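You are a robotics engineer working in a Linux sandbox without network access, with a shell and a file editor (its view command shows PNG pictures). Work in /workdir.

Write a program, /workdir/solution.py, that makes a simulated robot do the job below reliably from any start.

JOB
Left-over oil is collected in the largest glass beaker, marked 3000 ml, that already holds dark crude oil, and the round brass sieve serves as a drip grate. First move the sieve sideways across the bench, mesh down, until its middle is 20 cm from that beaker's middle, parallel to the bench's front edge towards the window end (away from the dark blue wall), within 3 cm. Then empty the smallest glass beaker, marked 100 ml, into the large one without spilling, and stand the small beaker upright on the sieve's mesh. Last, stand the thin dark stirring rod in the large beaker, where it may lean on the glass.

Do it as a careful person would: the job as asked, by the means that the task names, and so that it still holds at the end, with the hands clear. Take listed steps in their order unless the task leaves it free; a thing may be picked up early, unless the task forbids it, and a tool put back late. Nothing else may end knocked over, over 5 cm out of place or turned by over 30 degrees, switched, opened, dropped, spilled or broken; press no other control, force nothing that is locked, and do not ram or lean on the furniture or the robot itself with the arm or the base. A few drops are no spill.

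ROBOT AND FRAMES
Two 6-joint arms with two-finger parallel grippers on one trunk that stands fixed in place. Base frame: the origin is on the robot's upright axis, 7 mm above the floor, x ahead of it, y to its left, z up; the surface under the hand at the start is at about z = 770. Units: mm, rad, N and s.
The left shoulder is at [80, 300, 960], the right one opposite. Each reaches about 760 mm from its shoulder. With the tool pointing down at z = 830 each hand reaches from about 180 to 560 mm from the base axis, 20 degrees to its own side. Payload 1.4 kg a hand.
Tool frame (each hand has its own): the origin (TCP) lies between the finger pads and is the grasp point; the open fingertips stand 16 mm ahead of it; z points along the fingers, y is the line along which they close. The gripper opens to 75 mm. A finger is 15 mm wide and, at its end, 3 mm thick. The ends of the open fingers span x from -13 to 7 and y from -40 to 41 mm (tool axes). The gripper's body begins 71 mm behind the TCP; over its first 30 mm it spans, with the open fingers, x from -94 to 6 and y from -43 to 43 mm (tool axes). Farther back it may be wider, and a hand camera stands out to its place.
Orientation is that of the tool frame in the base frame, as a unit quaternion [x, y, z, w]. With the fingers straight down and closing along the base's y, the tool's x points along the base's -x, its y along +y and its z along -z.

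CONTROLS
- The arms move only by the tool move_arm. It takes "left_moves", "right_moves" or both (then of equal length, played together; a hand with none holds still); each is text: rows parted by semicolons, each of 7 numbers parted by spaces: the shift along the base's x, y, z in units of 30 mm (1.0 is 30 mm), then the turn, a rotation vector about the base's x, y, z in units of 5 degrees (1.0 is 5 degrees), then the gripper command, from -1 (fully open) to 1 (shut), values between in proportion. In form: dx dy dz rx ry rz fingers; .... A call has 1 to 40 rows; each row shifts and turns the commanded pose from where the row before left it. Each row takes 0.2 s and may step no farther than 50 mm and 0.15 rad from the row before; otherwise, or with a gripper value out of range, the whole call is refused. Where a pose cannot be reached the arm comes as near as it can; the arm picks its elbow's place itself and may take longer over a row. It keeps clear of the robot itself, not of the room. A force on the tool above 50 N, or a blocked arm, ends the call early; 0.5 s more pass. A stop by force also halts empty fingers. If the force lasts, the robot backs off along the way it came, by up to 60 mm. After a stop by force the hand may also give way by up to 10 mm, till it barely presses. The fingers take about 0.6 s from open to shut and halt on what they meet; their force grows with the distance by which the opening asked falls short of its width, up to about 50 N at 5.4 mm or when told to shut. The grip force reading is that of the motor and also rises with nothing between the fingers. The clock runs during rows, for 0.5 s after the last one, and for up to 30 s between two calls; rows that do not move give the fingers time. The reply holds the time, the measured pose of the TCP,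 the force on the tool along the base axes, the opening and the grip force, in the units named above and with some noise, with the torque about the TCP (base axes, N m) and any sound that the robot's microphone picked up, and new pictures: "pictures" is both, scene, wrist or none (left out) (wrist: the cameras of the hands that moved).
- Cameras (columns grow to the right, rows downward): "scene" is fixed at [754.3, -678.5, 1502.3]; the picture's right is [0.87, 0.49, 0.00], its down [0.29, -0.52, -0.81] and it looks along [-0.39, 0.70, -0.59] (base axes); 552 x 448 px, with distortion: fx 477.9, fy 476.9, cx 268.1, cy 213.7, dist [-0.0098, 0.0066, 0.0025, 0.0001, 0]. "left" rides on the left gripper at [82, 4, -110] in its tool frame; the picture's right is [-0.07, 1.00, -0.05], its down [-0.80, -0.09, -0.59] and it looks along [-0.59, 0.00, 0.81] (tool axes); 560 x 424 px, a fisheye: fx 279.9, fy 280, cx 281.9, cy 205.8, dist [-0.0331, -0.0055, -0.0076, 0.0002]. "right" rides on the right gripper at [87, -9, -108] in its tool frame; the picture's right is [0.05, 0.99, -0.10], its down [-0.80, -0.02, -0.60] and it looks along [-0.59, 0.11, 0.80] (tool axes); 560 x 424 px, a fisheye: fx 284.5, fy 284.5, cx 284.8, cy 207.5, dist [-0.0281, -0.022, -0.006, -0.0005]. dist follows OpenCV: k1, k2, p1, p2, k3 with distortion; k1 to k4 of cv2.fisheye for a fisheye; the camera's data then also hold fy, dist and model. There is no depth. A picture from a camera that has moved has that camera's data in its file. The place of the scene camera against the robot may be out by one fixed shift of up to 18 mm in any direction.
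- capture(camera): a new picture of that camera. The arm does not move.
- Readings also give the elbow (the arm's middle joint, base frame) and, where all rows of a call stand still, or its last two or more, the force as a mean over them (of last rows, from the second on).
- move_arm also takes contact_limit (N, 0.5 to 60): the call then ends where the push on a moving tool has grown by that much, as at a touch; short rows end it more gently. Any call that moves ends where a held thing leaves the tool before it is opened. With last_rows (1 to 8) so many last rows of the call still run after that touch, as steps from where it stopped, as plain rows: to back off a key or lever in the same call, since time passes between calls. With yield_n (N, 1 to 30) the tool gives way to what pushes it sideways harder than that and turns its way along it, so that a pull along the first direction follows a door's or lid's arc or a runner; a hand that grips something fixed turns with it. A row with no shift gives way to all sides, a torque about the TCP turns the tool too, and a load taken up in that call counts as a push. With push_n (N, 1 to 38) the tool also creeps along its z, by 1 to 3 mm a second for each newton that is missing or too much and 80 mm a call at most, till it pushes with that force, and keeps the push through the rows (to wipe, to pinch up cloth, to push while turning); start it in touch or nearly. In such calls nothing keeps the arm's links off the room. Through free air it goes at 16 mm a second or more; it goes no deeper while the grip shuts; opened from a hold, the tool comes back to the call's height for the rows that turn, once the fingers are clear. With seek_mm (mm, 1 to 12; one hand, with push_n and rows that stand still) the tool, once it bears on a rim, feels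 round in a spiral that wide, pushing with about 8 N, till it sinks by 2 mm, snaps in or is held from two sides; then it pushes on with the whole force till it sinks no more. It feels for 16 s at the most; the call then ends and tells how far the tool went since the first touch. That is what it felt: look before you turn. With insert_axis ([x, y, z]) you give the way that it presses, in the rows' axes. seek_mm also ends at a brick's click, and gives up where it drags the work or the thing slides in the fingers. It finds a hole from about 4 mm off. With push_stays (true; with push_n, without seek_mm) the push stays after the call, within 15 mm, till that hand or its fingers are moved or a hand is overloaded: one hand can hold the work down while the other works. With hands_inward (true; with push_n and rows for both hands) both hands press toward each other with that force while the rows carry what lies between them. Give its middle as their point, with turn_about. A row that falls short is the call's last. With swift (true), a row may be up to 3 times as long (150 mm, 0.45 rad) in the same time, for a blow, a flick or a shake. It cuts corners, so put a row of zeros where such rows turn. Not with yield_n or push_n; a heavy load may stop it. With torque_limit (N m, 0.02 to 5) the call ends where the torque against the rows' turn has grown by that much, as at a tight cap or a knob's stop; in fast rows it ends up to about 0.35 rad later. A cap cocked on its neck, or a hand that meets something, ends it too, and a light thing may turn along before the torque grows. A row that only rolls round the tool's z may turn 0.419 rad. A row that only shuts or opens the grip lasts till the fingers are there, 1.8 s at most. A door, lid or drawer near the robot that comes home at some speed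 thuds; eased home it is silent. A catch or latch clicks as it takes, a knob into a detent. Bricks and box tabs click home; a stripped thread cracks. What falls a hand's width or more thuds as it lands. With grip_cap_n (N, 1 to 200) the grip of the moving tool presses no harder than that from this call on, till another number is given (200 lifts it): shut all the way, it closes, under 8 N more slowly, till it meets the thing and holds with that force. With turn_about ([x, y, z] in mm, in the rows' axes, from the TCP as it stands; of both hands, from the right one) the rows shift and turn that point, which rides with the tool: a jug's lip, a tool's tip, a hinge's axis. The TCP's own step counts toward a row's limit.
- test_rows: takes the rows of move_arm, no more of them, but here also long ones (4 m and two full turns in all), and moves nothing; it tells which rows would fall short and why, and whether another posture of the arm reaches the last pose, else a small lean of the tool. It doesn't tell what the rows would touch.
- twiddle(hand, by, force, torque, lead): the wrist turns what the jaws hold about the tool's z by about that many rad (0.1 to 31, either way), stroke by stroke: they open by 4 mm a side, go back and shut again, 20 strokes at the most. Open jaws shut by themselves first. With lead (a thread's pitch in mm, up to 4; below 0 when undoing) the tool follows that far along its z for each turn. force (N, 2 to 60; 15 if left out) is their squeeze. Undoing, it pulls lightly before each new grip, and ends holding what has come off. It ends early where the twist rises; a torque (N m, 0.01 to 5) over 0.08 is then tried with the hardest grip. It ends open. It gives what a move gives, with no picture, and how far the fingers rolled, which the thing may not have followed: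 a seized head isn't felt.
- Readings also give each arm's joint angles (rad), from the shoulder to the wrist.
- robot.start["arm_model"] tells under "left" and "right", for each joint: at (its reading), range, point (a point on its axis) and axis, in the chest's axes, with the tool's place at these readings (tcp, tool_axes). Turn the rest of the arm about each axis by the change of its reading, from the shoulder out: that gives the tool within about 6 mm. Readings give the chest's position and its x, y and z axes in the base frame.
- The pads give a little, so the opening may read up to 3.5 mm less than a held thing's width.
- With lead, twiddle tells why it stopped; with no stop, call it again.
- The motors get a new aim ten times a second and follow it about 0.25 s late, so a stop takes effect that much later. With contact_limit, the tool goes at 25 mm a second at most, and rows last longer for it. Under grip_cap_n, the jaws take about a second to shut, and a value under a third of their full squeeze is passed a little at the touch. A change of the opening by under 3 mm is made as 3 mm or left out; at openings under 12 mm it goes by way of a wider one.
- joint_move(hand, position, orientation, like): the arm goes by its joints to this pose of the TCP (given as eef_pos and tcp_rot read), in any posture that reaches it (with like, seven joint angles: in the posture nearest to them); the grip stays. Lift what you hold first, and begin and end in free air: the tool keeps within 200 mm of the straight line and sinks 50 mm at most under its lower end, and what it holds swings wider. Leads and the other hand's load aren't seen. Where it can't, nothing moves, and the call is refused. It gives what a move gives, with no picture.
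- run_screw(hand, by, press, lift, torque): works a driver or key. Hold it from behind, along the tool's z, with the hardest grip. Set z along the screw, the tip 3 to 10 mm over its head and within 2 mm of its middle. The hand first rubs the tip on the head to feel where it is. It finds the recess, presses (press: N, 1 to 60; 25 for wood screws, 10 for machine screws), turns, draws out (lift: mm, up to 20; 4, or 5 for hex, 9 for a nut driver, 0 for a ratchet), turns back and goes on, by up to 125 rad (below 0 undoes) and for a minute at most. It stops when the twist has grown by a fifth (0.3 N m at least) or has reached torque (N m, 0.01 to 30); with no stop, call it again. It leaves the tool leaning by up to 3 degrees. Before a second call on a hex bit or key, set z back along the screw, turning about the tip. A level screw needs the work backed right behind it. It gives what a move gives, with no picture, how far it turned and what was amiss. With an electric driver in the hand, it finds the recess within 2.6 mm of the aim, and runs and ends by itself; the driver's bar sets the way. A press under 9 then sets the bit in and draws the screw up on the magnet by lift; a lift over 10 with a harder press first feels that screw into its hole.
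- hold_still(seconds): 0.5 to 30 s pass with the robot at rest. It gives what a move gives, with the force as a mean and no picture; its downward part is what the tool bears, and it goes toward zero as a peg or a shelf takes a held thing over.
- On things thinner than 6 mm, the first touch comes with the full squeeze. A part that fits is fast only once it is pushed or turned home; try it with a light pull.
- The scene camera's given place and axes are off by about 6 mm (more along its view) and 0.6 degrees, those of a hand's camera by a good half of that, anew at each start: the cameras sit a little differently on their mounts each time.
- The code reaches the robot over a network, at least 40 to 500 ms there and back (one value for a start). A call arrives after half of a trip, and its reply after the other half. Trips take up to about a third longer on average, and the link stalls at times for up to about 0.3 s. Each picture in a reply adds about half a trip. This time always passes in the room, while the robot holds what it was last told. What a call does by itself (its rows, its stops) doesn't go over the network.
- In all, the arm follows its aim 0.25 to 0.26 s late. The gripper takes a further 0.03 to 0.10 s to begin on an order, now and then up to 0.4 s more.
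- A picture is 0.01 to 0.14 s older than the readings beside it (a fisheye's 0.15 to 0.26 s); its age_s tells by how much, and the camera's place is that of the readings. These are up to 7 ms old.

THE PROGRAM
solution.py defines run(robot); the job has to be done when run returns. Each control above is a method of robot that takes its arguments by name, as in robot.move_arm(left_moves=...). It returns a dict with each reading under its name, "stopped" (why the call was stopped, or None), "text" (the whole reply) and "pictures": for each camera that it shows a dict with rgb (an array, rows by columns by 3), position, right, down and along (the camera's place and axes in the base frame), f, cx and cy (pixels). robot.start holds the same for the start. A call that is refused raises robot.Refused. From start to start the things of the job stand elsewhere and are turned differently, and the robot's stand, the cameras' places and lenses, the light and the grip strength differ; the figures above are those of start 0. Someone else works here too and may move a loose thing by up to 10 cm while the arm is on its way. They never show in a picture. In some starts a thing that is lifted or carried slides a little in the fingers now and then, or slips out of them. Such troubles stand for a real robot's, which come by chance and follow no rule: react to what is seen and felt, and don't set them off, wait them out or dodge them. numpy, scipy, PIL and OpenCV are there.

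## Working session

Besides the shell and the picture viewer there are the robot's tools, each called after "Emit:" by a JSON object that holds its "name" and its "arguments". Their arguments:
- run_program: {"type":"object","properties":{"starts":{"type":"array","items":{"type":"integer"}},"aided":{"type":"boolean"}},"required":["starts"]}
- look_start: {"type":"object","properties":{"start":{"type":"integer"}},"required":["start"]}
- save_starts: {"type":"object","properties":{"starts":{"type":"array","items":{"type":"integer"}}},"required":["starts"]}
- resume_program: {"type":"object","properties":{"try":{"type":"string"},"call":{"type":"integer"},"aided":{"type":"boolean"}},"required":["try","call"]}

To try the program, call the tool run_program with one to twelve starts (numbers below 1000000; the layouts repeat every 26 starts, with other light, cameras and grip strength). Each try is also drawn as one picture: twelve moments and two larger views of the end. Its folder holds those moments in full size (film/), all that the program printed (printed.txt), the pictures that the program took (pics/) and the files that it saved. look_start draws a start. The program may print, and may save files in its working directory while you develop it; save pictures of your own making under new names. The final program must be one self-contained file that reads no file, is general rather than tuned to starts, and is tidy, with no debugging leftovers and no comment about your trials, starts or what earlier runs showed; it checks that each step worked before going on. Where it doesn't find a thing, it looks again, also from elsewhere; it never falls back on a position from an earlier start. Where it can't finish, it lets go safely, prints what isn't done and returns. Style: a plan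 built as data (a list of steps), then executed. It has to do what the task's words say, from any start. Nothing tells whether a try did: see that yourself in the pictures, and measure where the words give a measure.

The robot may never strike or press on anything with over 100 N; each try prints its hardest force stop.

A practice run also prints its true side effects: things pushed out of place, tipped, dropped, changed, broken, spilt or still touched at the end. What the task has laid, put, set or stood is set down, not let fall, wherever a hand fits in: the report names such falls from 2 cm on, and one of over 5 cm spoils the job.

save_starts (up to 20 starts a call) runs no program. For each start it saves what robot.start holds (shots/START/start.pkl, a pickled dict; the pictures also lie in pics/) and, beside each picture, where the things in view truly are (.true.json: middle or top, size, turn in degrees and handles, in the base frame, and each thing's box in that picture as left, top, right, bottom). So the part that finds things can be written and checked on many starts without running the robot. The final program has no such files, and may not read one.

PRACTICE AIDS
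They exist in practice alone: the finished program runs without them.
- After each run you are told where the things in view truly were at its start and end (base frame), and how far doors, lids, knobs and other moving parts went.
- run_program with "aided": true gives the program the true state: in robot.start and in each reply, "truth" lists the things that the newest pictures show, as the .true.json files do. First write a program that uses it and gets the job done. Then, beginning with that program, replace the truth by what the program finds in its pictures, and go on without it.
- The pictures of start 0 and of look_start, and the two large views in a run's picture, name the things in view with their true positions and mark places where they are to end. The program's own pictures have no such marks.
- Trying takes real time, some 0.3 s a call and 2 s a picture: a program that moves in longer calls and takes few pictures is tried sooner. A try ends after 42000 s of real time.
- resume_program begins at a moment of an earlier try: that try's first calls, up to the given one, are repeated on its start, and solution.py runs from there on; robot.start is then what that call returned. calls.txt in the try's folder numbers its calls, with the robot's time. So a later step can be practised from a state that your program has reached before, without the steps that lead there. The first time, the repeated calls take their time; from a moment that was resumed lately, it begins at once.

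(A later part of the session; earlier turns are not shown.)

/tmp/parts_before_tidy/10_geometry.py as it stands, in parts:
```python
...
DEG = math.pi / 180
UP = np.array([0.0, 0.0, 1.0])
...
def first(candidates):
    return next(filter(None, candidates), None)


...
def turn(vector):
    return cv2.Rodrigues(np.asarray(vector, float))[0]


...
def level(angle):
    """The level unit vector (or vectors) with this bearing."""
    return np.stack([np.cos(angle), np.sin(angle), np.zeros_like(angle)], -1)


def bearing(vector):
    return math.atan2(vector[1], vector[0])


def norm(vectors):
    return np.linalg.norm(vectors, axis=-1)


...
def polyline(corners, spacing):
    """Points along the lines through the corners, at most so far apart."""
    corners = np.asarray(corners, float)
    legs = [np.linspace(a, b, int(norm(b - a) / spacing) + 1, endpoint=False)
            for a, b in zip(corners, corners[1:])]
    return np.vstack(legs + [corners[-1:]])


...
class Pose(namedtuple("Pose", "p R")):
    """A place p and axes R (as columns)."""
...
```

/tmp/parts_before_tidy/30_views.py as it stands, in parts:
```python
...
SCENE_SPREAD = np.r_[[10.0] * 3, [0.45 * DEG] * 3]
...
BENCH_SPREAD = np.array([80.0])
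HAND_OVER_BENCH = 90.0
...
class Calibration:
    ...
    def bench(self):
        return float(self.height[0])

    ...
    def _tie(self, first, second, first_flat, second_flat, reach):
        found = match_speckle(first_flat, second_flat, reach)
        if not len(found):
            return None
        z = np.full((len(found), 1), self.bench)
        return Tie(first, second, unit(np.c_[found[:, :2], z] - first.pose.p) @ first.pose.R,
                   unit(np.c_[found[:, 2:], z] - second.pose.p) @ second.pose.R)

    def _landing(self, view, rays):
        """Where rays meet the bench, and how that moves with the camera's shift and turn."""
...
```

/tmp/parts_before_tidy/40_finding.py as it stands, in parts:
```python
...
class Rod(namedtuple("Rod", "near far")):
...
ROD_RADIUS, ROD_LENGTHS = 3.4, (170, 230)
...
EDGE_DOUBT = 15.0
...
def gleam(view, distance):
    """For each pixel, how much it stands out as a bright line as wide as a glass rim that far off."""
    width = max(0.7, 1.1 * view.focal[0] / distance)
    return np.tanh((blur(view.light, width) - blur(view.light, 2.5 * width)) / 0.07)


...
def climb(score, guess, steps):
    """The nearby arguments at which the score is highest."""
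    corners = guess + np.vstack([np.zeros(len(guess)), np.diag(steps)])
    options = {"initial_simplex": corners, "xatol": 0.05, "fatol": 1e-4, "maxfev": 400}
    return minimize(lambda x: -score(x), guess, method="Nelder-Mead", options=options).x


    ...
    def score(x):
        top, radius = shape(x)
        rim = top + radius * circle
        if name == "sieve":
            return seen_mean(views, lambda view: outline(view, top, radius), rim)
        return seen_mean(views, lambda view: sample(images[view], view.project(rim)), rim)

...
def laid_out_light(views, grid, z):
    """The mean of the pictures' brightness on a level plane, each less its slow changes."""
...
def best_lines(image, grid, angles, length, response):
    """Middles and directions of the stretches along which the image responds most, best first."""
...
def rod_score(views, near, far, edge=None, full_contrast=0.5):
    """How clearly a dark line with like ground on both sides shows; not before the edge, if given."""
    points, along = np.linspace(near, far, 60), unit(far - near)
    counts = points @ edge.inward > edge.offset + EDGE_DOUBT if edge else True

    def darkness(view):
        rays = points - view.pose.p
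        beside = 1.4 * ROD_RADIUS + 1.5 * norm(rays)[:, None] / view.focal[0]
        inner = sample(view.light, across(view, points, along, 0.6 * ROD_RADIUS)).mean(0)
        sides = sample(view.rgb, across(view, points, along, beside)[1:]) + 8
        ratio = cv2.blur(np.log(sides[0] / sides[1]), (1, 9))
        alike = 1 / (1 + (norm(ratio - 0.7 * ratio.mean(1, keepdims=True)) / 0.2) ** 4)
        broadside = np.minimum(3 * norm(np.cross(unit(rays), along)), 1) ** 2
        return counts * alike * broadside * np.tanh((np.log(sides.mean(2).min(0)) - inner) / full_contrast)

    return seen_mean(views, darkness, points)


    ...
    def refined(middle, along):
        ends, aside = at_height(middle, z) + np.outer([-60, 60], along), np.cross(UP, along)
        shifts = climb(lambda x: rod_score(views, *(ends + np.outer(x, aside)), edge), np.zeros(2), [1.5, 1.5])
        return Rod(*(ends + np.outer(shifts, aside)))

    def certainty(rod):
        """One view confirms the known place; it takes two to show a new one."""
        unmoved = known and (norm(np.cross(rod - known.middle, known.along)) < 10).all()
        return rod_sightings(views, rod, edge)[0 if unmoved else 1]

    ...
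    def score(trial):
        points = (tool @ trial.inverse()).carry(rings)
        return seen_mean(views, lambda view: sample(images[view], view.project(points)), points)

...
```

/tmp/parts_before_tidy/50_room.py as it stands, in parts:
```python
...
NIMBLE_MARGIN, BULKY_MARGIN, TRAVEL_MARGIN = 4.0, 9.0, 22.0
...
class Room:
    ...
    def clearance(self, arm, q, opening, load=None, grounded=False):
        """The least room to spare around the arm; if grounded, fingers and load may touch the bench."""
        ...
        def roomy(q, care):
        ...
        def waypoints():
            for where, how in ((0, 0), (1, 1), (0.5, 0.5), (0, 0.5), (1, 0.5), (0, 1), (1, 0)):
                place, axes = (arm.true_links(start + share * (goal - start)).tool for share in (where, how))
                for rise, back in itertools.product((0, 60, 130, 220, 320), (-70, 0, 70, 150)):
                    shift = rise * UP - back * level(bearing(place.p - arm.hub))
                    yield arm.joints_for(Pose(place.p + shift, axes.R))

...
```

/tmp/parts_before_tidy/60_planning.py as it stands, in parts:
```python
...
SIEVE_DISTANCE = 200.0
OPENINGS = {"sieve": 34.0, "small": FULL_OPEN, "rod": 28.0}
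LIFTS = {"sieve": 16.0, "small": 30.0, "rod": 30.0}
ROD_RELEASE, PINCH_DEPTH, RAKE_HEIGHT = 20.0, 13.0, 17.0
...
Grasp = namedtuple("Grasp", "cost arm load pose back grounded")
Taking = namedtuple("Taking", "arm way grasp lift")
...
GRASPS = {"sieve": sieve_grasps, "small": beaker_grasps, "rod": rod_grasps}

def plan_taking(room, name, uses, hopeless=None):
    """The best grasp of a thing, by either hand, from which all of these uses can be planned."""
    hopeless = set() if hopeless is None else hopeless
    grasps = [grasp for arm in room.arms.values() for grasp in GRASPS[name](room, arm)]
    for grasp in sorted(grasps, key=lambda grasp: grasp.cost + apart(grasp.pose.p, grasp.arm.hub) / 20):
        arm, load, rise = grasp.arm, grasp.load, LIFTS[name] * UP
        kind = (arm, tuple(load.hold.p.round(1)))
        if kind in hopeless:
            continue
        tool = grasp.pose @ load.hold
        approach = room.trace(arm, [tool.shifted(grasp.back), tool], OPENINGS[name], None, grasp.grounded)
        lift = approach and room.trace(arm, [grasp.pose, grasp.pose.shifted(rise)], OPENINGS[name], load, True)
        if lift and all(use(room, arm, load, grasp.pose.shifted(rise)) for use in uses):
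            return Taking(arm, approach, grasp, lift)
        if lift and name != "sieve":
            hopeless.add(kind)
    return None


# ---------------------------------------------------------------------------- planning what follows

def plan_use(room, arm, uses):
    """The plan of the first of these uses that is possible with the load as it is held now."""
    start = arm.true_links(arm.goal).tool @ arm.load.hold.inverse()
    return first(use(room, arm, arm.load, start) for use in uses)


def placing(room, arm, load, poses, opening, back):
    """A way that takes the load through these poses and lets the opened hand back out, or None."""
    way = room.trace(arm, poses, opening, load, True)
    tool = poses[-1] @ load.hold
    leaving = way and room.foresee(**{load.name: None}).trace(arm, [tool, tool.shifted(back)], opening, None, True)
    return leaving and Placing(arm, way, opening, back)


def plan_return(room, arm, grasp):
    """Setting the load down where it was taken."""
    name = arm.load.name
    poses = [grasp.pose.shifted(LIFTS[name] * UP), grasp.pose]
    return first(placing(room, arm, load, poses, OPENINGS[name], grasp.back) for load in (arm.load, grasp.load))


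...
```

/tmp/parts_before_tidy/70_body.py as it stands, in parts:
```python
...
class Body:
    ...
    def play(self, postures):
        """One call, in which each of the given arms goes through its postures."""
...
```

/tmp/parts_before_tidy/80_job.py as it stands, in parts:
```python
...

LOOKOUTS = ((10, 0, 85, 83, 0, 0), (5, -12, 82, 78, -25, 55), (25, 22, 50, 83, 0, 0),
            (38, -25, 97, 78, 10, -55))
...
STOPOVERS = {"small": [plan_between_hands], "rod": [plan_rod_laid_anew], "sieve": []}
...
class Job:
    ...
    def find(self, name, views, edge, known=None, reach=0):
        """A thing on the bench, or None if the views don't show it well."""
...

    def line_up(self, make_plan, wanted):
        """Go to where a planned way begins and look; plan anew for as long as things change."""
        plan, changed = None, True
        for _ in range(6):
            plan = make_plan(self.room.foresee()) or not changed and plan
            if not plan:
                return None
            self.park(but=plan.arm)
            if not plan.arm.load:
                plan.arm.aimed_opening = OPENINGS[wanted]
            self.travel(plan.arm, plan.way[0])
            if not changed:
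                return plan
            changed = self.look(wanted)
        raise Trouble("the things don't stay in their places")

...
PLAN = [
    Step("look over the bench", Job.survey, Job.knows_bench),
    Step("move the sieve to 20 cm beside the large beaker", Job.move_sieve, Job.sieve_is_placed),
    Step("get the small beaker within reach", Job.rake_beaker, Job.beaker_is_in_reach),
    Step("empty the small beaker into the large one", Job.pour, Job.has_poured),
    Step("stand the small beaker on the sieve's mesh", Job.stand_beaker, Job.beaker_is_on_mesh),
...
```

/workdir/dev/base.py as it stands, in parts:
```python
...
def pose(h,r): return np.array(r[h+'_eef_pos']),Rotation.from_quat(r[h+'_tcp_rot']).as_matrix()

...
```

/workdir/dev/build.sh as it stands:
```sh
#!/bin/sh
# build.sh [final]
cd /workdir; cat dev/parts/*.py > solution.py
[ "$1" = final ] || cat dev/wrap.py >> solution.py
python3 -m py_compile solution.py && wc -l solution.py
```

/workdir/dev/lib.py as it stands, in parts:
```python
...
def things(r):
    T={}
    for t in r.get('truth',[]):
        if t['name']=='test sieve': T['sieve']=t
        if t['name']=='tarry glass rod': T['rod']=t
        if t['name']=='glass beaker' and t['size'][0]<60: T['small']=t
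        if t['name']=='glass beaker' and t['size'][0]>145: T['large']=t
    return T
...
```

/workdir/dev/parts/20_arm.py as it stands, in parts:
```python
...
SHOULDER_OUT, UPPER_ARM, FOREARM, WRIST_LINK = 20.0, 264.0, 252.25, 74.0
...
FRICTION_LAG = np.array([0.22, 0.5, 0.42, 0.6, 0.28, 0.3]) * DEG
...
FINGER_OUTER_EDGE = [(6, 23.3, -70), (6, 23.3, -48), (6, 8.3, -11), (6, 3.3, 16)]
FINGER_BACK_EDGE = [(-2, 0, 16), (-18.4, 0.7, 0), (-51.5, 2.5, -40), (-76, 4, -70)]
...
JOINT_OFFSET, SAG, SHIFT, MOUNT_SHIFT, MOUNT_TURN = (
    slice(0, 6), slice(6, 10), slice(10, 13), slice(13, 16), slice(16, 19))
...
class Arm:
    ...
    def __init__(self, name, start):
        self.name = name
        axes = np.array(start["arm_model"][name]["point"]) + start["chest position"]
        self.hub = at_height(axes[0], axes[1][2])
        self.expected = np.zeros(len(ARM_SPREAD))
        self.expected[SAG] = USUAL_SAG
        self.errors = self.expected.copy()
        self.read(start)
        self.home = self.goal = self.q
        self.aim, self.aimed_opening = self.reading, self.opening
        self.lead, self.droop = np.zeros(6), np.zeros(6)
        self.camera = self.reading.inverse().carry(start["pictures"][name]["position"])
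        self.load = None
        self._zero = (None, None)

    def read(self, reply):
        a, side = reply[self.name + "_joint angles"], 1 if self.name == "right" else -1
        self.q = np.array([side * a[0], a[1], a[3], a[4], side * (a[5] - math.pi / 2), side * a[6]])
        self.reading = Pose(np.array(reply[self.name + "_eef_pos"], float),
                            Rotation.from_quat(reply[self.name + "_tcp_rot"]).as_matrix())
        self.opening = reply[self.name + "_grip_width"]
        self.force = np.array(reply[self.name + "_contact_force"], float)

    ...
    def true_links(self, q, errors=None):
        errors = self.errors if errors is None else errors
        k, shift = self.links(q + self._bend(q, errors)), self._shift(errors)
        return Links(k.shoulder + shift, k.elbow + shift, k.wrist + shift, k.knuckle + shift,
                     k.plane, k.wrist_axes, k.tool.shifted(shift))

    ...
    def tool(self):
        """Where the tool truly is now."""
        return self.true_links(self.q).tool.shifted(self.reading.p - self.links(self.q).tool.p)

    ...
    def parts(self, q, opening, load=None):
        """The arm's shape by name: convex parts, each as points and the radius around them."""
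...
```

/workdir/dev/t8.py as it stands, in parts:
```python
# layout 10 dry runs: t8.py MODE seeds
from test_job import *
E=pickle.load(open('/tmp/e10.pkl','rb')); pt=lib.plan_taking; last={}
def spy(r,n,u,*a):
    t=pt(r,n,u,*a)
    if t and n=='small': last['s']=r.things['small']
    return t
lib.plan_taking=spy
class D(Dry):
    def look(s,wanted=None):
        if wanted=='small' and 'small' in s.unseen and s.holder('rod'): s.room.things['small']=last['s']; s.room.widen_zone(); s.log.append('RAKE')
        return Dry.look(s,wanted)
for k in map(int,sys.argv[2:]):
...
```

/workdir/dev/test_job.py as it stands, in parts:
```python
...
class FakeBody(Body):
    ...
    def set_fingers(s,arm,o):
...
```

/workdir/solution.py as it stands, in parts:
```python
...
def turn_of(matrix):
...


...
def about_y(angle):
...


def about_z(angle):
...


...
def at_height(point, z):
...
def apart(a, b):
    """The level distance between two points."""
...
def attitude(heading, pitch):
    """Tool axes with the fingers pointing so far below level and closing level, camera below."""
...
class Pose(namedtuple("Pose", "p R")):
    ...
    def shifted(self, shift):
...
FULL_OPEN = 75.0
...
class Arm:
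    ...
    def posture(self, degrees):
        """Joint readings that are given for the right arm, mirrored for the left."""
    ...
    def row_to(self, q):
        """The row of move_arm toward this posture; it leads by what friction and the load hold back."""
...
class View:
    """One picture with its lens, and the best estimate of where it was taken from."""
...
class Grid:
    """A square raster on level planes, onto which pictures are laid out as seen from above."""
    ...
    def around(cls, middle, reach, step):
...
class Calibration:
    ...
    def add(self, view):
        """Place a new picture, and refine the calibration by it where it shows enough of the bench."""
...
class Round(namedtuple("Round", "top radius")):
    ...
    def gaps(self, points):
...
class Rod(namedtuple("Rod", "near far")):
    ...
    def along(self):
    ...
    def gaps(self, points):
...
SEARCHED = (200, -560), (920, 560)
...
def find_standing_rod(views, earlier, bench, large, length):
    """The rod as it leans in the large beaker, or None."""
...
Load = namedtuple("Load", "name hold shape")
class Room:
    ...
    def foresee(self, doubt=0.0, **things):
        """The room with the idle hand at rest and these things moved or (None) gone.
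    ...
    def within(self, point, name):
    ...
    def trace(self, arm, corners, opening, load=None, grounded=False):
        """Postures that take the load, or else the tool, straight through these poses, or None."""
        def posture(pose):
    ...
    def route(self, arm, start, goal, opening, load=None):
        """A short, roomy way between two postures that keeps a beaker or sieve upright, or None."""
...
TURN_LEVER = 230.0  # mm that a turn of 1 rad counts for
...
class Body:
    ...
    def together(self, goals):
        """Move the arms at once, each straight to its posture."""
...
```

```bash
cd /workdir/dev/parts && cat > /tmp/setlines.py <<'E'
import sys,glob,re,collections
# blocks: "@F:N[-M]" then replacement lines
txt=sys.stdin.read(); E=collections.defaultdict(list)
for b in re.split(r'^@',txt,flags=re.M)[1:]:
    h,_,body=b.partition('\n'); f,n=h.split(':'); a,_,z=n.partition('-'); E[f].append((int(a),int(z or a),body))
for f,es in E.items():
    p=glob.glob(f+'*.py')[0]; L=open(p).read().splitlines(True)
    for a,z,body in sorted(es,reverse=True): L[a-1:z]=[body]
    open(p,'w').write(''.join(L))
E
python3 /tmp/setlines.py <<'E'
@1:1-7
"""Collect left-over oil: move the sieve, empty the small beaker, put it on the mesh, stow the rod.

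The hands first look at the bench from several postures. Its speckled top ties all pictures
together, which gives the bench's height and the errors of the arms and cameras. The things are
then found by their rims and edges, and looked at again before each grasp and after each release.
Grasps and ways are planned with a model of the arms. A thing that no single grasp brings to its
goal is set down and taken anew, and a beaker out of reach is first drawn nearer with the rod.

The job itself is the list PLAN at the end of this file. Units: mm, rad, N; base frame.
"""
@2:79
        hand = k.knuckle + 100 * k.tool.R[:, 2]
        joints = np.array([k.shoulder, k.elbow, k.wrist, k.knuckle, hand])
@2:122
        lean = math.atan2(out, up)
        lean -= math.atan2(FOREARM * math.sin(fold), UPPER_ARM + FOREARM * cosine)
@2:132
        """The row of move_arm toward this posture, led by what friction and the load hold back."""
@2:134
        lacking = np.sign(step) * FRICTION_LAG - self.lead
        self.lead += np.clip(lacking, -2 * abs(step), 2 * abs(step))
@3:26
        axes = Rotation.from_matrix(axes).as_matrix()
        self.given = Pose(np.array(picture["position"], float), axes)
@3:120
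        curve = np.array([[m[2, 1] + m[0, 1] - 2 * best, cross],
                          [cross, m[1, 2] + m[1, 0] - 2 * best]])
@3:137
    outline = np.vstack([polyline(FINGER_OUTER_EDGE[1:], 3),
                         polyline(FINGER_BACK_EDGE[:3], 3)[:-5]])
@3:166
    """Fits the arms' and cameras' errors and the bench's height to the speckle in all views."""
@3:171
        lower_hand = min(arm.reading.p[2] for arm in arms.values())
        self.first_guess = np.array([lower_hand - HAND_OVER_BENCH])
@3:182
            shift, spin = np.split(self.scene_errors, 2)
            return Pose(view.given.p + shift, turn(spin) @ view.given.R)
@3:184
        slack = Pose(arm.errors[MOUNT_SHIFT] + view.play[:3],
                     turn(arm.errors[MOUNT_TURN] + view.play[3:]))
@3:201
            ties = [self._tie(a, b, flat[a], flat[b], reach)
                    for a, b in pairs if mixed or a.arm is b.arm]
@3:211
        """Place a new picture, and refine the calibration if it shows enough of the bench."""
@3:238
        by_turn = np.cross(legs[:, None], by_shift)
        return view.pose.p[:2] + legs[:, :2], np.dstack([by_shift, by_turn])
@3:257
        blocks = [(self.height, self.first_guess, BENCH_SPREAD),
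                  (self.scene_errors, 0, SCENE_SPREAD)]
@3:269-271
            landings = [(*self._landing(tie.first, tie.first_rays),
                         *self._landing(tie.second, tie.second_rays)) for tie in self.ties]
            misses = [np.median(norm(here - there)) for here, _, there, _ in landings]
            typical = max(1.0, 2 * np.median(misses or [0]))
@4:35
        nearest = np.outer(np.clip(offsets @ along, 0, self.length), along)
        return norm(offsets - nearest) - ROD_RADIUS
@4:63
    """For each pixel, how much it stands out as a bright line as wide as a glass rim so far off."""
@4:99
            sums = [cv2.filter2D(image, -1, kernel, borderType=cv2.BORDER_CONSTANT)
                    for image in (total, seen)]
@4:185
        turned = cv2.warpAffine(image, warp, (size, size),
                                flags=cv2.INTER_LINEAR | cv2.WARP_INVERSE_MAP)
@4:188
        middle = grid.low + grid.step * (centre + axes @ (cell - new_centre))
        found.append((score[cell], middle, level(angle)))
@4:189
    peaks = [line for k, line in enumerate(found)
             if line[0] == max(other[0] for other in found[max(0, k - 6):k + 7])]
@4:209
    """The pixels of points on a rod's axis, and of those that lie so far to either side."""
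@4:215
    """How clearly a dark line shows with like ground on both sides; beyond the edge, if given."""
@4:227
        contrast = np.log(sides.mean(2).min(0)) - inner
        return counts * alike * broadside * np.tanh(contrast / full_contrast)
@4:233-236
    """How well each view by itself shows the rod close to this place, best first."""
    shifts = np.outer([-3, -1.5, 0, 1.5, 3], np.cross(UP, rod.along))
    scores = [max(rod_score([view], *(rod + shift), edge, 0.2) for shift in shifts)
              for view in views]
    return sorted(scores, reverse=True)
@4:240
    """For each point on a line through the rod's middle, how much speaks for the rod there."""
@4:266
        shifts = climb(lambda x: rod_score(views, *(ends + np.outer(x, aside)), edge),
                       np.zeros(2), [1.5, 1.5])
@4:275-279
    image, angles = laid_out_light(views, grid, z) * on_bench, np.arange(-90, 90, 1.5) * DEG
    lines = best_lines(image, grid, angles, ROD_LENGTHS[0] - 30, darker_than_sides)[:4]
    if known:
        inward = 20 * known.along * (known.along @ edge.inward)
        lines.append((known.middle + inward, level(bearing(known.along))))
    core = max((refined(*line) for line in lines),
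               key=lambda rod: rod_score(views, *rod, edge) + certainty(rod))
@4:293
    """For each line of points, how much shows there that earlier views from the same spots lack."""
@4:298
            distance = norm(view.pose.p - lines.mean((0, 1)))
            then, now = gleam(before, distance / 1.6), gleam(view, distance / 1.6)
@5:28
        """Other things may stand anywhere but around the job's own: right, left and behind."""
@5:77
        """The least room to spare around the arm; grounded fingers or loads may touch the bench."""
@5:82
        needed = np.where(nimble, NIMBLE_MARGIN, BULKY_MARGIN)
        needed += np.repeat([part[1] for part in parts.values()], counts)
@5:98
            free = q is not None and self.clearance(arm, q, opening, load, grounded) >= self.doubt
            return q if free else None
@5:108
        ends = [(arm.true_links(q).tool, self.clearance(arm, q, opening, load))
                for q in (start, goal)]
@5:113
                poses = (tool, ends[0][0], ends[1][0])
                upright = [(pose.R @ load.hold.R.T)[2, 2] for pose in poses]
@5:121
                place, axes = (arm.true_links(start + share * (goal - start)).tool
                               for share in (where, how))
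@5:127
            stops = [q for q in waypoints() if q is not None and roomy(q, care)]
            nodes = np.array([start, goal] + stops)
E
awk 'length>100{print substr(FILENAME,1,1)":"FNR":"$0}' *.py
```

```text
6:31:        cost = abs(pitch - 55) + abs(skew - 15 * side) / 3 + (20 if arm.name == "right" else 0) - 5 * side
6:36:    """Grasps around the small beaker from above and behind, near the fingertips, clear of its lip."""
6:40:    styles = ((36, 29, 1), (35, 27, 5), (31, 23, 6), (28, 20, 7), (25, 16, 8), (45, 27, 5), (22, 14, 8))
6:41:    for (rank, (pitch, depth, short)), skew in itertools.product(enumerate(styles), range(-48, 49, 12)):
6:45:        yield Grasp(10 * rank + abs(skew), arm, Load("small", hold, shape), pose, 45 * UP - 60 * pose.R[:, 0], False)
6:70:            styles += [(200 - pitch - inset, 90, pitch, inset, 7) for pitch in (-20, -30) for inset in (14, 9)]
6:84:    for grasp in sorted(grasps, key=lambda grasp: grasp.cost + apart(grasp.pose.p, grasp.arm.hub) / 20):
6:90:        approach = room.trace(arm, [tool.shifted(grasp.back), tool], OPENINGS[name], None, grasp.grounded)
6:91:        lift = approach and room.trace(arm, [grasp.pose, grasp.pose.shifted(rise)], OPENINGS[name], load, True)
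6:111:    leaving = way and room.foresee(**{load.name: None}).trace(arm, [tool, tool.shifted(back)], opening, None, True)
6:119:    return first(placing(room, arm, load, poses, OPENINGS[name], grasp.back) for load in (arm.load, grasp.load))
6:123:    return at_height(room.things["large"].top, room.bench) + SIEVE_DISTANCE * np.cross(UP, room.edge.inward)
6:137:        headings = bearing(start.R[:, 0]) + (ahead - bearing(start.p - arm.hub) + twist * DEG) * shares
6:181:    return first(plan(*style, side, yaw) for style in styles for yaw in (20, 0, 40, 60) for side in (1, -1))
6:188:        return placing(room, arm, load, [pose.shifted(65 * UP - 12 * pose.R[:, 0]), pose], FULL_OPEN,
6:196:    return first(standing(room, arm, load, middle - short * level(bearing(middle - arm.hub))) for short in (0, 12, 24))
6:205:             if all(thing.gaps(spot[None])[0] > 85 for name, thing in room.things.items() if name != "small")]
6:206:    spots.sort(key=lambda spot: max(abs(apart(spot, other.hub) - 450) for other in room.arms.values()))
6:211:    """Drawing the small beaker into reach with the level rod, so low behind it that it cannot tip."""
6:231:    styles = itertools.product((50, 65, 80, 95, 110), range(70, 29, -5), (30, 20, 10), (1, -1), range(30, 151, 10))
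6:236:    """Lowering the rod onto the large beaker's floor so that it tips only a little to meet the glass."""
6:243:            range(-24, 41, 8), (0, 14, -14, 28, -28), np.arange(0, 360, 30) * DEG, np.array([8, 13, 18, 23]) * DEG):
6:247:            resting = math.asin((math.sqrt(passed ** 2 + inner ** 2 - foot @ foot) - passed) / length)
6:249:            stances += [(fall + 15 * abs(resting - 22 * DEG) + abs(skew) / 10, skew, foot, toward, lean)
6:255:        entries = (Pose(at_height((final.p + floor) / 2, top[2] + 30), facing @ about_y(-slant * DEG))
6:257:        return first(placing(room, arm, load, [entry, final], ROD_RELEASE, 45 * UP - 25 * facing[:, 0])
6:264:    """Laying the rod down again where one of its ends can be taken for standing it in the beaker."""
6:273:        depths = [(60, 25 + square * length / 2)] + [(0, square * (length / 2 - 42))] * int(square > 0.7)
6:275:            middle = at_height((offset + depth) * inward + (here @ aside + shift) * aside, room.bench + ROD_RADIUS)
6:276:            options.append((cost + abs(shift) / 4 + abs(twist) / 2, Pose(middle - length / 2 * axes[:, 2], axes)))
6:281:        return laying and plan_taking(later, "rod", [plan_rod_in_beaker], hopeless[doubt]) and laying
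7:14:    strides = [max(norm(b.p - a.p), TURN_LEVER * norm(turn_of(b.R @ a.R.T))) for a, b in zip(tools, tools[1:])]
7:40:        return [View(name, self.robot.capture(camera=name)["pictures"][name], self.arms) for name in cameras]
7:45:        moves = {arm.name + "_moves": ";".join(arm.row_to(q) for q in run) for arm, run in postures.items()}
7:96:        """Sink in small steps till the hand no longer follows; only bare fingertips stay pressed on."""
8:5:TITLES = {"sieve": "the sieve", "large": "the large beaker", "small": "the small beaker", "rod": "the rod"}
8:18:        self.album = [View(name, picture, self.arms) for name, picture in robot.start["pictures"].items()]
8:41:            grid = Grid.around(known.top, known.radius + reach, step) if known else Grid(*SEARCHED, step)
8:48:        if name == "rod" and name in self.grasps and apart(things[name].middle, things["large"].top) < 120:
8:54:        """Take the things' places and the hands' holds from these views; tells whether any has changed."""
8:75:        """Look at everything, and from elsewhere till the wanted thing shows; tells of any change."""
8:98:            way = self.room.route(arm, arm.goal, goal, max(arm.opening, arm.aimed_opening), arm.load)
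8:133:        plan = self.line_up(lambda room: first(plan_taking(room, name, uses) for uses in wishes), name)
8:162:        """Set the load down on the bench as the first possible use says, or else where it was taken."""
8:164:        plan = self.line_up(lambda room: plan_use(room, arm, uses) or plan_return(room, arm, grasp), None)
8:172:        wishes = [[use, *later]] * bool(later) + [[use]] + [[stopover] for stopover in STOPOVERS[name]]
8:193:                self.body.set_fingers(arm, FULL_OPEN if at_beaker else max(arm.opening, ROD_RELEASE))
8:203:        self.body.together({arm: arm.goal + np.array([0, -10, -20, 18, 0, 0]) * DEG for arm in arms})
8:259:        return "small" not in self.unseen and self.room.within(self.room.things["small"].top, "sieve")
8:266:        return "rod" not in self.unseen and rod.along[2] > 0.3 and self.room.within(rod.middle, "large")
8:269:        """Keep doing the first step whose check does not hold; gives the steps that are left undone."""
8:303:    print("Not done: %s." % "; ".join(step.what for step in undone) if undone else "The job is done.")
```

```bash
cd /workdir/dev/parts && python3 /tmp/setlines.py <<'E'
@6:31
        cost = abs(pitch - 55) + abs(skew - 15 * side) / 3 + 20 * (arm.name == "right") - 5 * side
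@6:36
    """Grasps around the small beaker from above and behind, near the tips and clear of its lip."""
@6:40-45
    styles = ((36, 29, 1), (35, 27, 5), (31, 23, 6), (28, 20, 7), (25, 16, 8), (45, 27, 5),
              (22, 14, 8))
    for rank, (pitch, depth, short) in enumerate(styles):
        axes = attitude(0, pitch * DEG)
        load = Load("small", Pose((height - depth) * UP - short * axes[:, 2], axes), shape)
        for skew in range(-48, 49, 12):
            pose = Pose(at_height(top, room.bench), about_z(ahead + skew * DEG))
            yield Grasp(10 * rank + abs(skew), arm, load, pose, 45 * UP - 60 * pose.R[:, 0], False)
@6:70
            styles += [(200 - pitch - inset, 90, pitch, inset, 7)
                       for pitch in (-20, -30) for inset in (14, 9)]
@6:84
    grasps.sort(key=lambda grasp: grasp.cost + apart(grasp.pose.p, grasp.arm.hub) / 20)
    for _, arm, load, pose, back, grounded in grasps:
@6:111
    later = room.foresee(**{load.name: None})
    leaving = way and later.trace(arm, [tool, tool.shifted(back)], opening, None, True)
@6:119
    return first(placing(room, arm, load, poses, OPENINGS[name], grasp.back)
                 for load in (arm.load, grasp.load))
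@6:123
    """To the large beaker's left for one who faces the bench, which is toward the window end."""
    foot = at_height(room.things["large"].top, room.bench)
    return foot + SIEVE_DISTANCE * np.cross(UP, room.edge.inward)
@6:137
        spin = ahead - bearing(start.p - arm.hub) + twist * DEG
        headings = bearing(start.R[:, 0]) + spin * shares
@6:181
    return first(plan(*style, side, yaw)
                 for style in styles for yaw in (20, 0, 40, 60) for side in (1, -1))
@6:188-189
        above = pose.shifted(65 * UP - 12 * pose.R[:, 0])
        return placing(room, arm, load, [above, pose], FULL_OPEN, 55 * UP - 60 * pose.R[:, 0])
@6:196
    ahead = level(bearing(middle - arm.hub))
    return first(standing(room, arm, load, middle - short * ahead) for short in (0, 12, 24))
@6:204-206
    others = [thing for name, thing in room.things.items() if name != "small"]
    spots = [spot for spot in spots if all(thing.gaps(spot[None])[0] > 85 for thing in others)]
    hubs = [either.hub for either in room.arms.values()]
    spots.sort(key=lambda spot: max(abs(apart(spot, hub) - 450) for hub in hubs))
@6:211
    """Drawing the small beaker into reach with the level rod, so low that it cannot tip."""
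@6:231
    styles = itertools.product(range(50, 111, 15), range(70, 29, -5), (30, 20, 10), (1, -1),
                               range(30, 151, 10))
@6:236
    """Lowering the rod onto the large beaker's floor, so that it tips little to meet the glass."""
@6:243
            range(-24, 41, 8), (0, 14, -14, 28, -28), np.arange(0, 360, 30) * DEG,
            np.array([8, 13, 18, 23]) * DEG):
@6:247-250
            to_wall = math.sqrt(passed ** 2 + inner ** 2 - foot @ foot) - passed
            resting = math.asin(to_wall / length)
            fall = length / 2 * (math.cos(lean) - math.cos(resting))
            cost = fall + 15 * abs(resting - 22 * DEG)
            stances += [(cost + abs(skew) / 10, skew, foot, toward, lean) for skew in (0, 20, -20)]
@6:255-258
        above, back = at_height((final.p + floor) / 2, top[2] + 30), 45 * UP - 25 * facing[:, 0]
        entries = (Pose(above, facing @ about_y(-slant * DEG)) for slant in (10, 25))
        return first(placing(room, arm, load, [entry, final], ROD_RELEASE, back)
                     for entry in entries)
@6:264
    """Laying the rod down again where one of its ends can be taken to stand it in the beaker."""
@6:273-276
        depths = [(60, 25 + square * length / 2)]
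        if square > 0.7:
            depths.append((0, square * (length / 2 - 42)))
        for cost, depth in depths:
            middle = (offset + depth) * inward + (here @ aside + shift) * aside
            foot = at_height(middle, room.bench + ROD_RADIUS) - length / 2 * axes[:, 2]
            options.append((cost + abs(shift) / 4 + abs(twist) / 2, Pose(foot, axes)))
@6:281
        taking = laying and plan_taking(later, "rod", [plan_rod_in_beaker], hopeless[doubt])
        return taking and laying
@7:14
    strides = [max(norm(b.p - a.p), TURN_LEVER * norm(turn_of(b.R @ a.R.T)))
               for a, b in zip(tools, tools[1:])]
@7:40
        return [View(name, self.robot.capture(camera=name)["pictures"][name], self.arms)
                for name in cameras]
@7:45
        moves = {arm.name + "_moves": ";".join(arm.row_to(q) for q in run)
                 for arm, run in postures.items()}
@7:96
        """Sink in small steps till the hand no longer follows; only bare tips stay pressed on."""
@8:5
TITLES = {"sieve": "the sieve", "large": "the large beaker", "small": "the small beaker",
          "rod": "the rod"}
@8:18
        self.album = [View(name, picture, self.arms)
                      for name, picture in robot.start["pictures"].items()]
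@8:41
            grid = (Grid.around(known.top, known.radius + reach, step) if known
                    else Grid(*SEARCHED, step))
@8:47-51
        known, large, standing = self.room.things[name], self.room.things["large"], None
        if name == "rod" and name in self.grasps and apart(known.middle, large.top) < 120:
            standing = find_standing_rod(views, self.album, self.room.bench, large, known.length)
        return standing or self.find(name, views, self.room.edge, known, reach)
@8:54
        """Take the things' places and the hands' holds from these views; tells of any change."""
@8:75
        """Look at all things, and from elsewhere till the wanted one shows; tells of any change."""
@8:98
            opening = max(arm.opening, arm.aimed_opening)
            way = self.room.route(arm, arm.goal, goal, opening, arm.load)
@8:133
        plan = self.line_up(
            lambda room: first(plan_taking(room, name, uses) for uses in wishes), name)
@8:162
        """Set the load down as the first possible use says, or else where it was taken."""
@8:164
        plan = self.line_up(lambda room: plan_use(room, arm, uses) or plan_return(room, arm, grasp))
@8:172
        wishes = [[use, *later], [use]] if later else [[use]]
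        wishes += [[stopover] for stopover in STOPOVERS[name]]
@8:193
                opening = FULL_OPEN if at_beaker else max(arm.opening, ROD_RELEASE)
                self.body.set_fingers(arm, opening)
@8:203
        self.body.together({arm: arm.goal + arm.posture(RISE) for arm in arms})
@8:259
        small = self.room.things["small"]
        return "small" not in self.unseen and self.room.within(small.top, "sieve")
@8:266
        stands = rod.along[2] > 0.3 and self.room.within(rod.middle, "large")
        return "rod" not in self.unseen and stands
@8:269
        """Keep doing the first step whose check fails; gives the steps that are left undone."""
@8:303
    if undone:
        print("Not done: %s." % "; ".join(step.what for step in undone))
    else:
        print("The job is done.")
E
python3 - <<'E'
def sub(p,old,new):
    s=open(p).read(); assert s.count(old)==1,(p,old); open(p,'w').write(s.replace(old,new))
s=open('60_planning.py').read(); a=s.index("def plan_taking"); b=s.index("# ---------------------------------------------------------------------------- planning what")
open('60_planning.py','w').write(s[:a]+'''def plan_taking(room, name, uses, hopeless=None):
    """The best grasp of a thing, by either hand, from which all of these uses can be planned."""
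    hopeless, opening = set() if hopeless is None else hopeless, OPENINGS[name]
    grasps = [grasp for arm in room.arms.values() for grasp in GRASPS[name](room, arm)]
    grasps.sort(key=lambda grasp: grasp.cost + apart(grasp.pose.p, grasp.arm.hub) / 20)
    for grasp in grasps:
        _, arm, load, pose, back, grounded = grasp
        kind = (arm, tuple(load.hold.p.round(1)))
        if kind in hopeless:
            continue
        tool, lifted = pose @ load.hold, pose.shifted(LIFTS[name] * UP)
        approach = room.trace(arm, [tool.shifted(back), tool], opening, None, grounded)
        lift = approach and room.trace(arm, [pose, lifted], opening, load, True)
        if lift and all(use(room, arm, load, lifted) for use in uses):
            return Taking(arm, approach, grasp, lift)
        if lift and name != "sieve":
            hopeless.add(kind)
    return None


'''+s[b:])
sub('80_job.py','def line_up(self, make_plan, wanted):','def line_up(self, make_plan, wanted=None):')
sub('80_job.py','LOOKOUTS = ((10','RISE = (0, -10, -20, 18, 0, 0)\nLOOKOUTS = ((10')
E
awk 'length>100{print substr(FILENAME,1,1)":"FNR":"$0}' *.py; cd /workdir; dev/build.sh final; python3 - <<'E'
import ast,re,collections
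s=open('/workdir/solution.py').read(); t=ast.parse(s)
names=collections.Counter(re.findall(r'\w+',s))
for n in ast.walk(t):
    if isinstance(n,(ast.FunctionDef,ast.ClassDef)) and names[n.name]==1 and not n.name.startswith('__'): print('unused def',n.name)
    if isinstance(n,ast.Name) and isinstance(n.ctx,ast.Store) and names[n.id]==1: print('unused',n.id)
    if isinstance(n,ast.alias) and names[n.asname or n.name]==1: print('unused import',n.name)
    if isinstance(n,ast.FunctionDef):
        st={x.id for x in ast.walk(n) if isinstance(x,ast.Name) and isinstance(x.ctx,ast.Store)}; ld={x.id for x in ast.walk(n) if isinstance(x,ast.Name) and isinstance(x.ctx,ast.Load)}
        if st-ld-{'_'}: print(n.name,st-ld)
E
grep -n 'rod_score(' solution.py; cd dev; export OMP_NUM_THREADS=1 OPENBLAS_NUM_THREADS=1; seq 0 25 | xargs -P2 -n13 python3 test_job.py plain > /tmp/o.txt; grep -c ' ok ' /tmp/o.txt; grep -v ' ok ' /tmp/o.txt; python3 t8.py plain 1
```

```text
1868 solution.py
824:def rod_score(views, near, far, edge=None, full_contrast=0.5):
846:    scores = [max(rod_score([view], *(rod + shift), edge, 0.2) for shift in shifts)
878:        shifts = climb(lambda x: rod_score(views, *(ends + np.outer(x, aside)), edge),
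894:               key=lambda rod: rod_score(views, *rod, edge) + certainty(rod))
25
1 ok  siL60 roR-20 RAKE smR25 smL35 roL22 t9 
```

```bash
cd /workdir && python3 - <<'E'
def sub(p,old,new):
    s=open(p).read(); assert s.count(old)==1,(p,old); open(p,'w').write(s.replace(old,new))
p='dev/parts/40_finding.py'
sub(p,'def rod_score(views, near, far, edge=None, full_contrast=0.5):','def rod_score(views, near, far, edge, full_contrast=0.5):')
sub(p,'"""How clearly a dark line shows with like ground on both sides; beyond the edge, if given."""','"""How clearly a dark line shows on the bench, with like ground on both sides."""')
sub(p,'counts = points @ edge.inward > edge.offset + EDGE_DOUBT if edge else True','on_bench = points @ edge.inward > edge.offset + EDGE_DOUBT')
sub(p,'return counts * alike * broadside','return on_bench * alike * broadside')
E
dev/build.sh
```

```text
1919 solution.py
```

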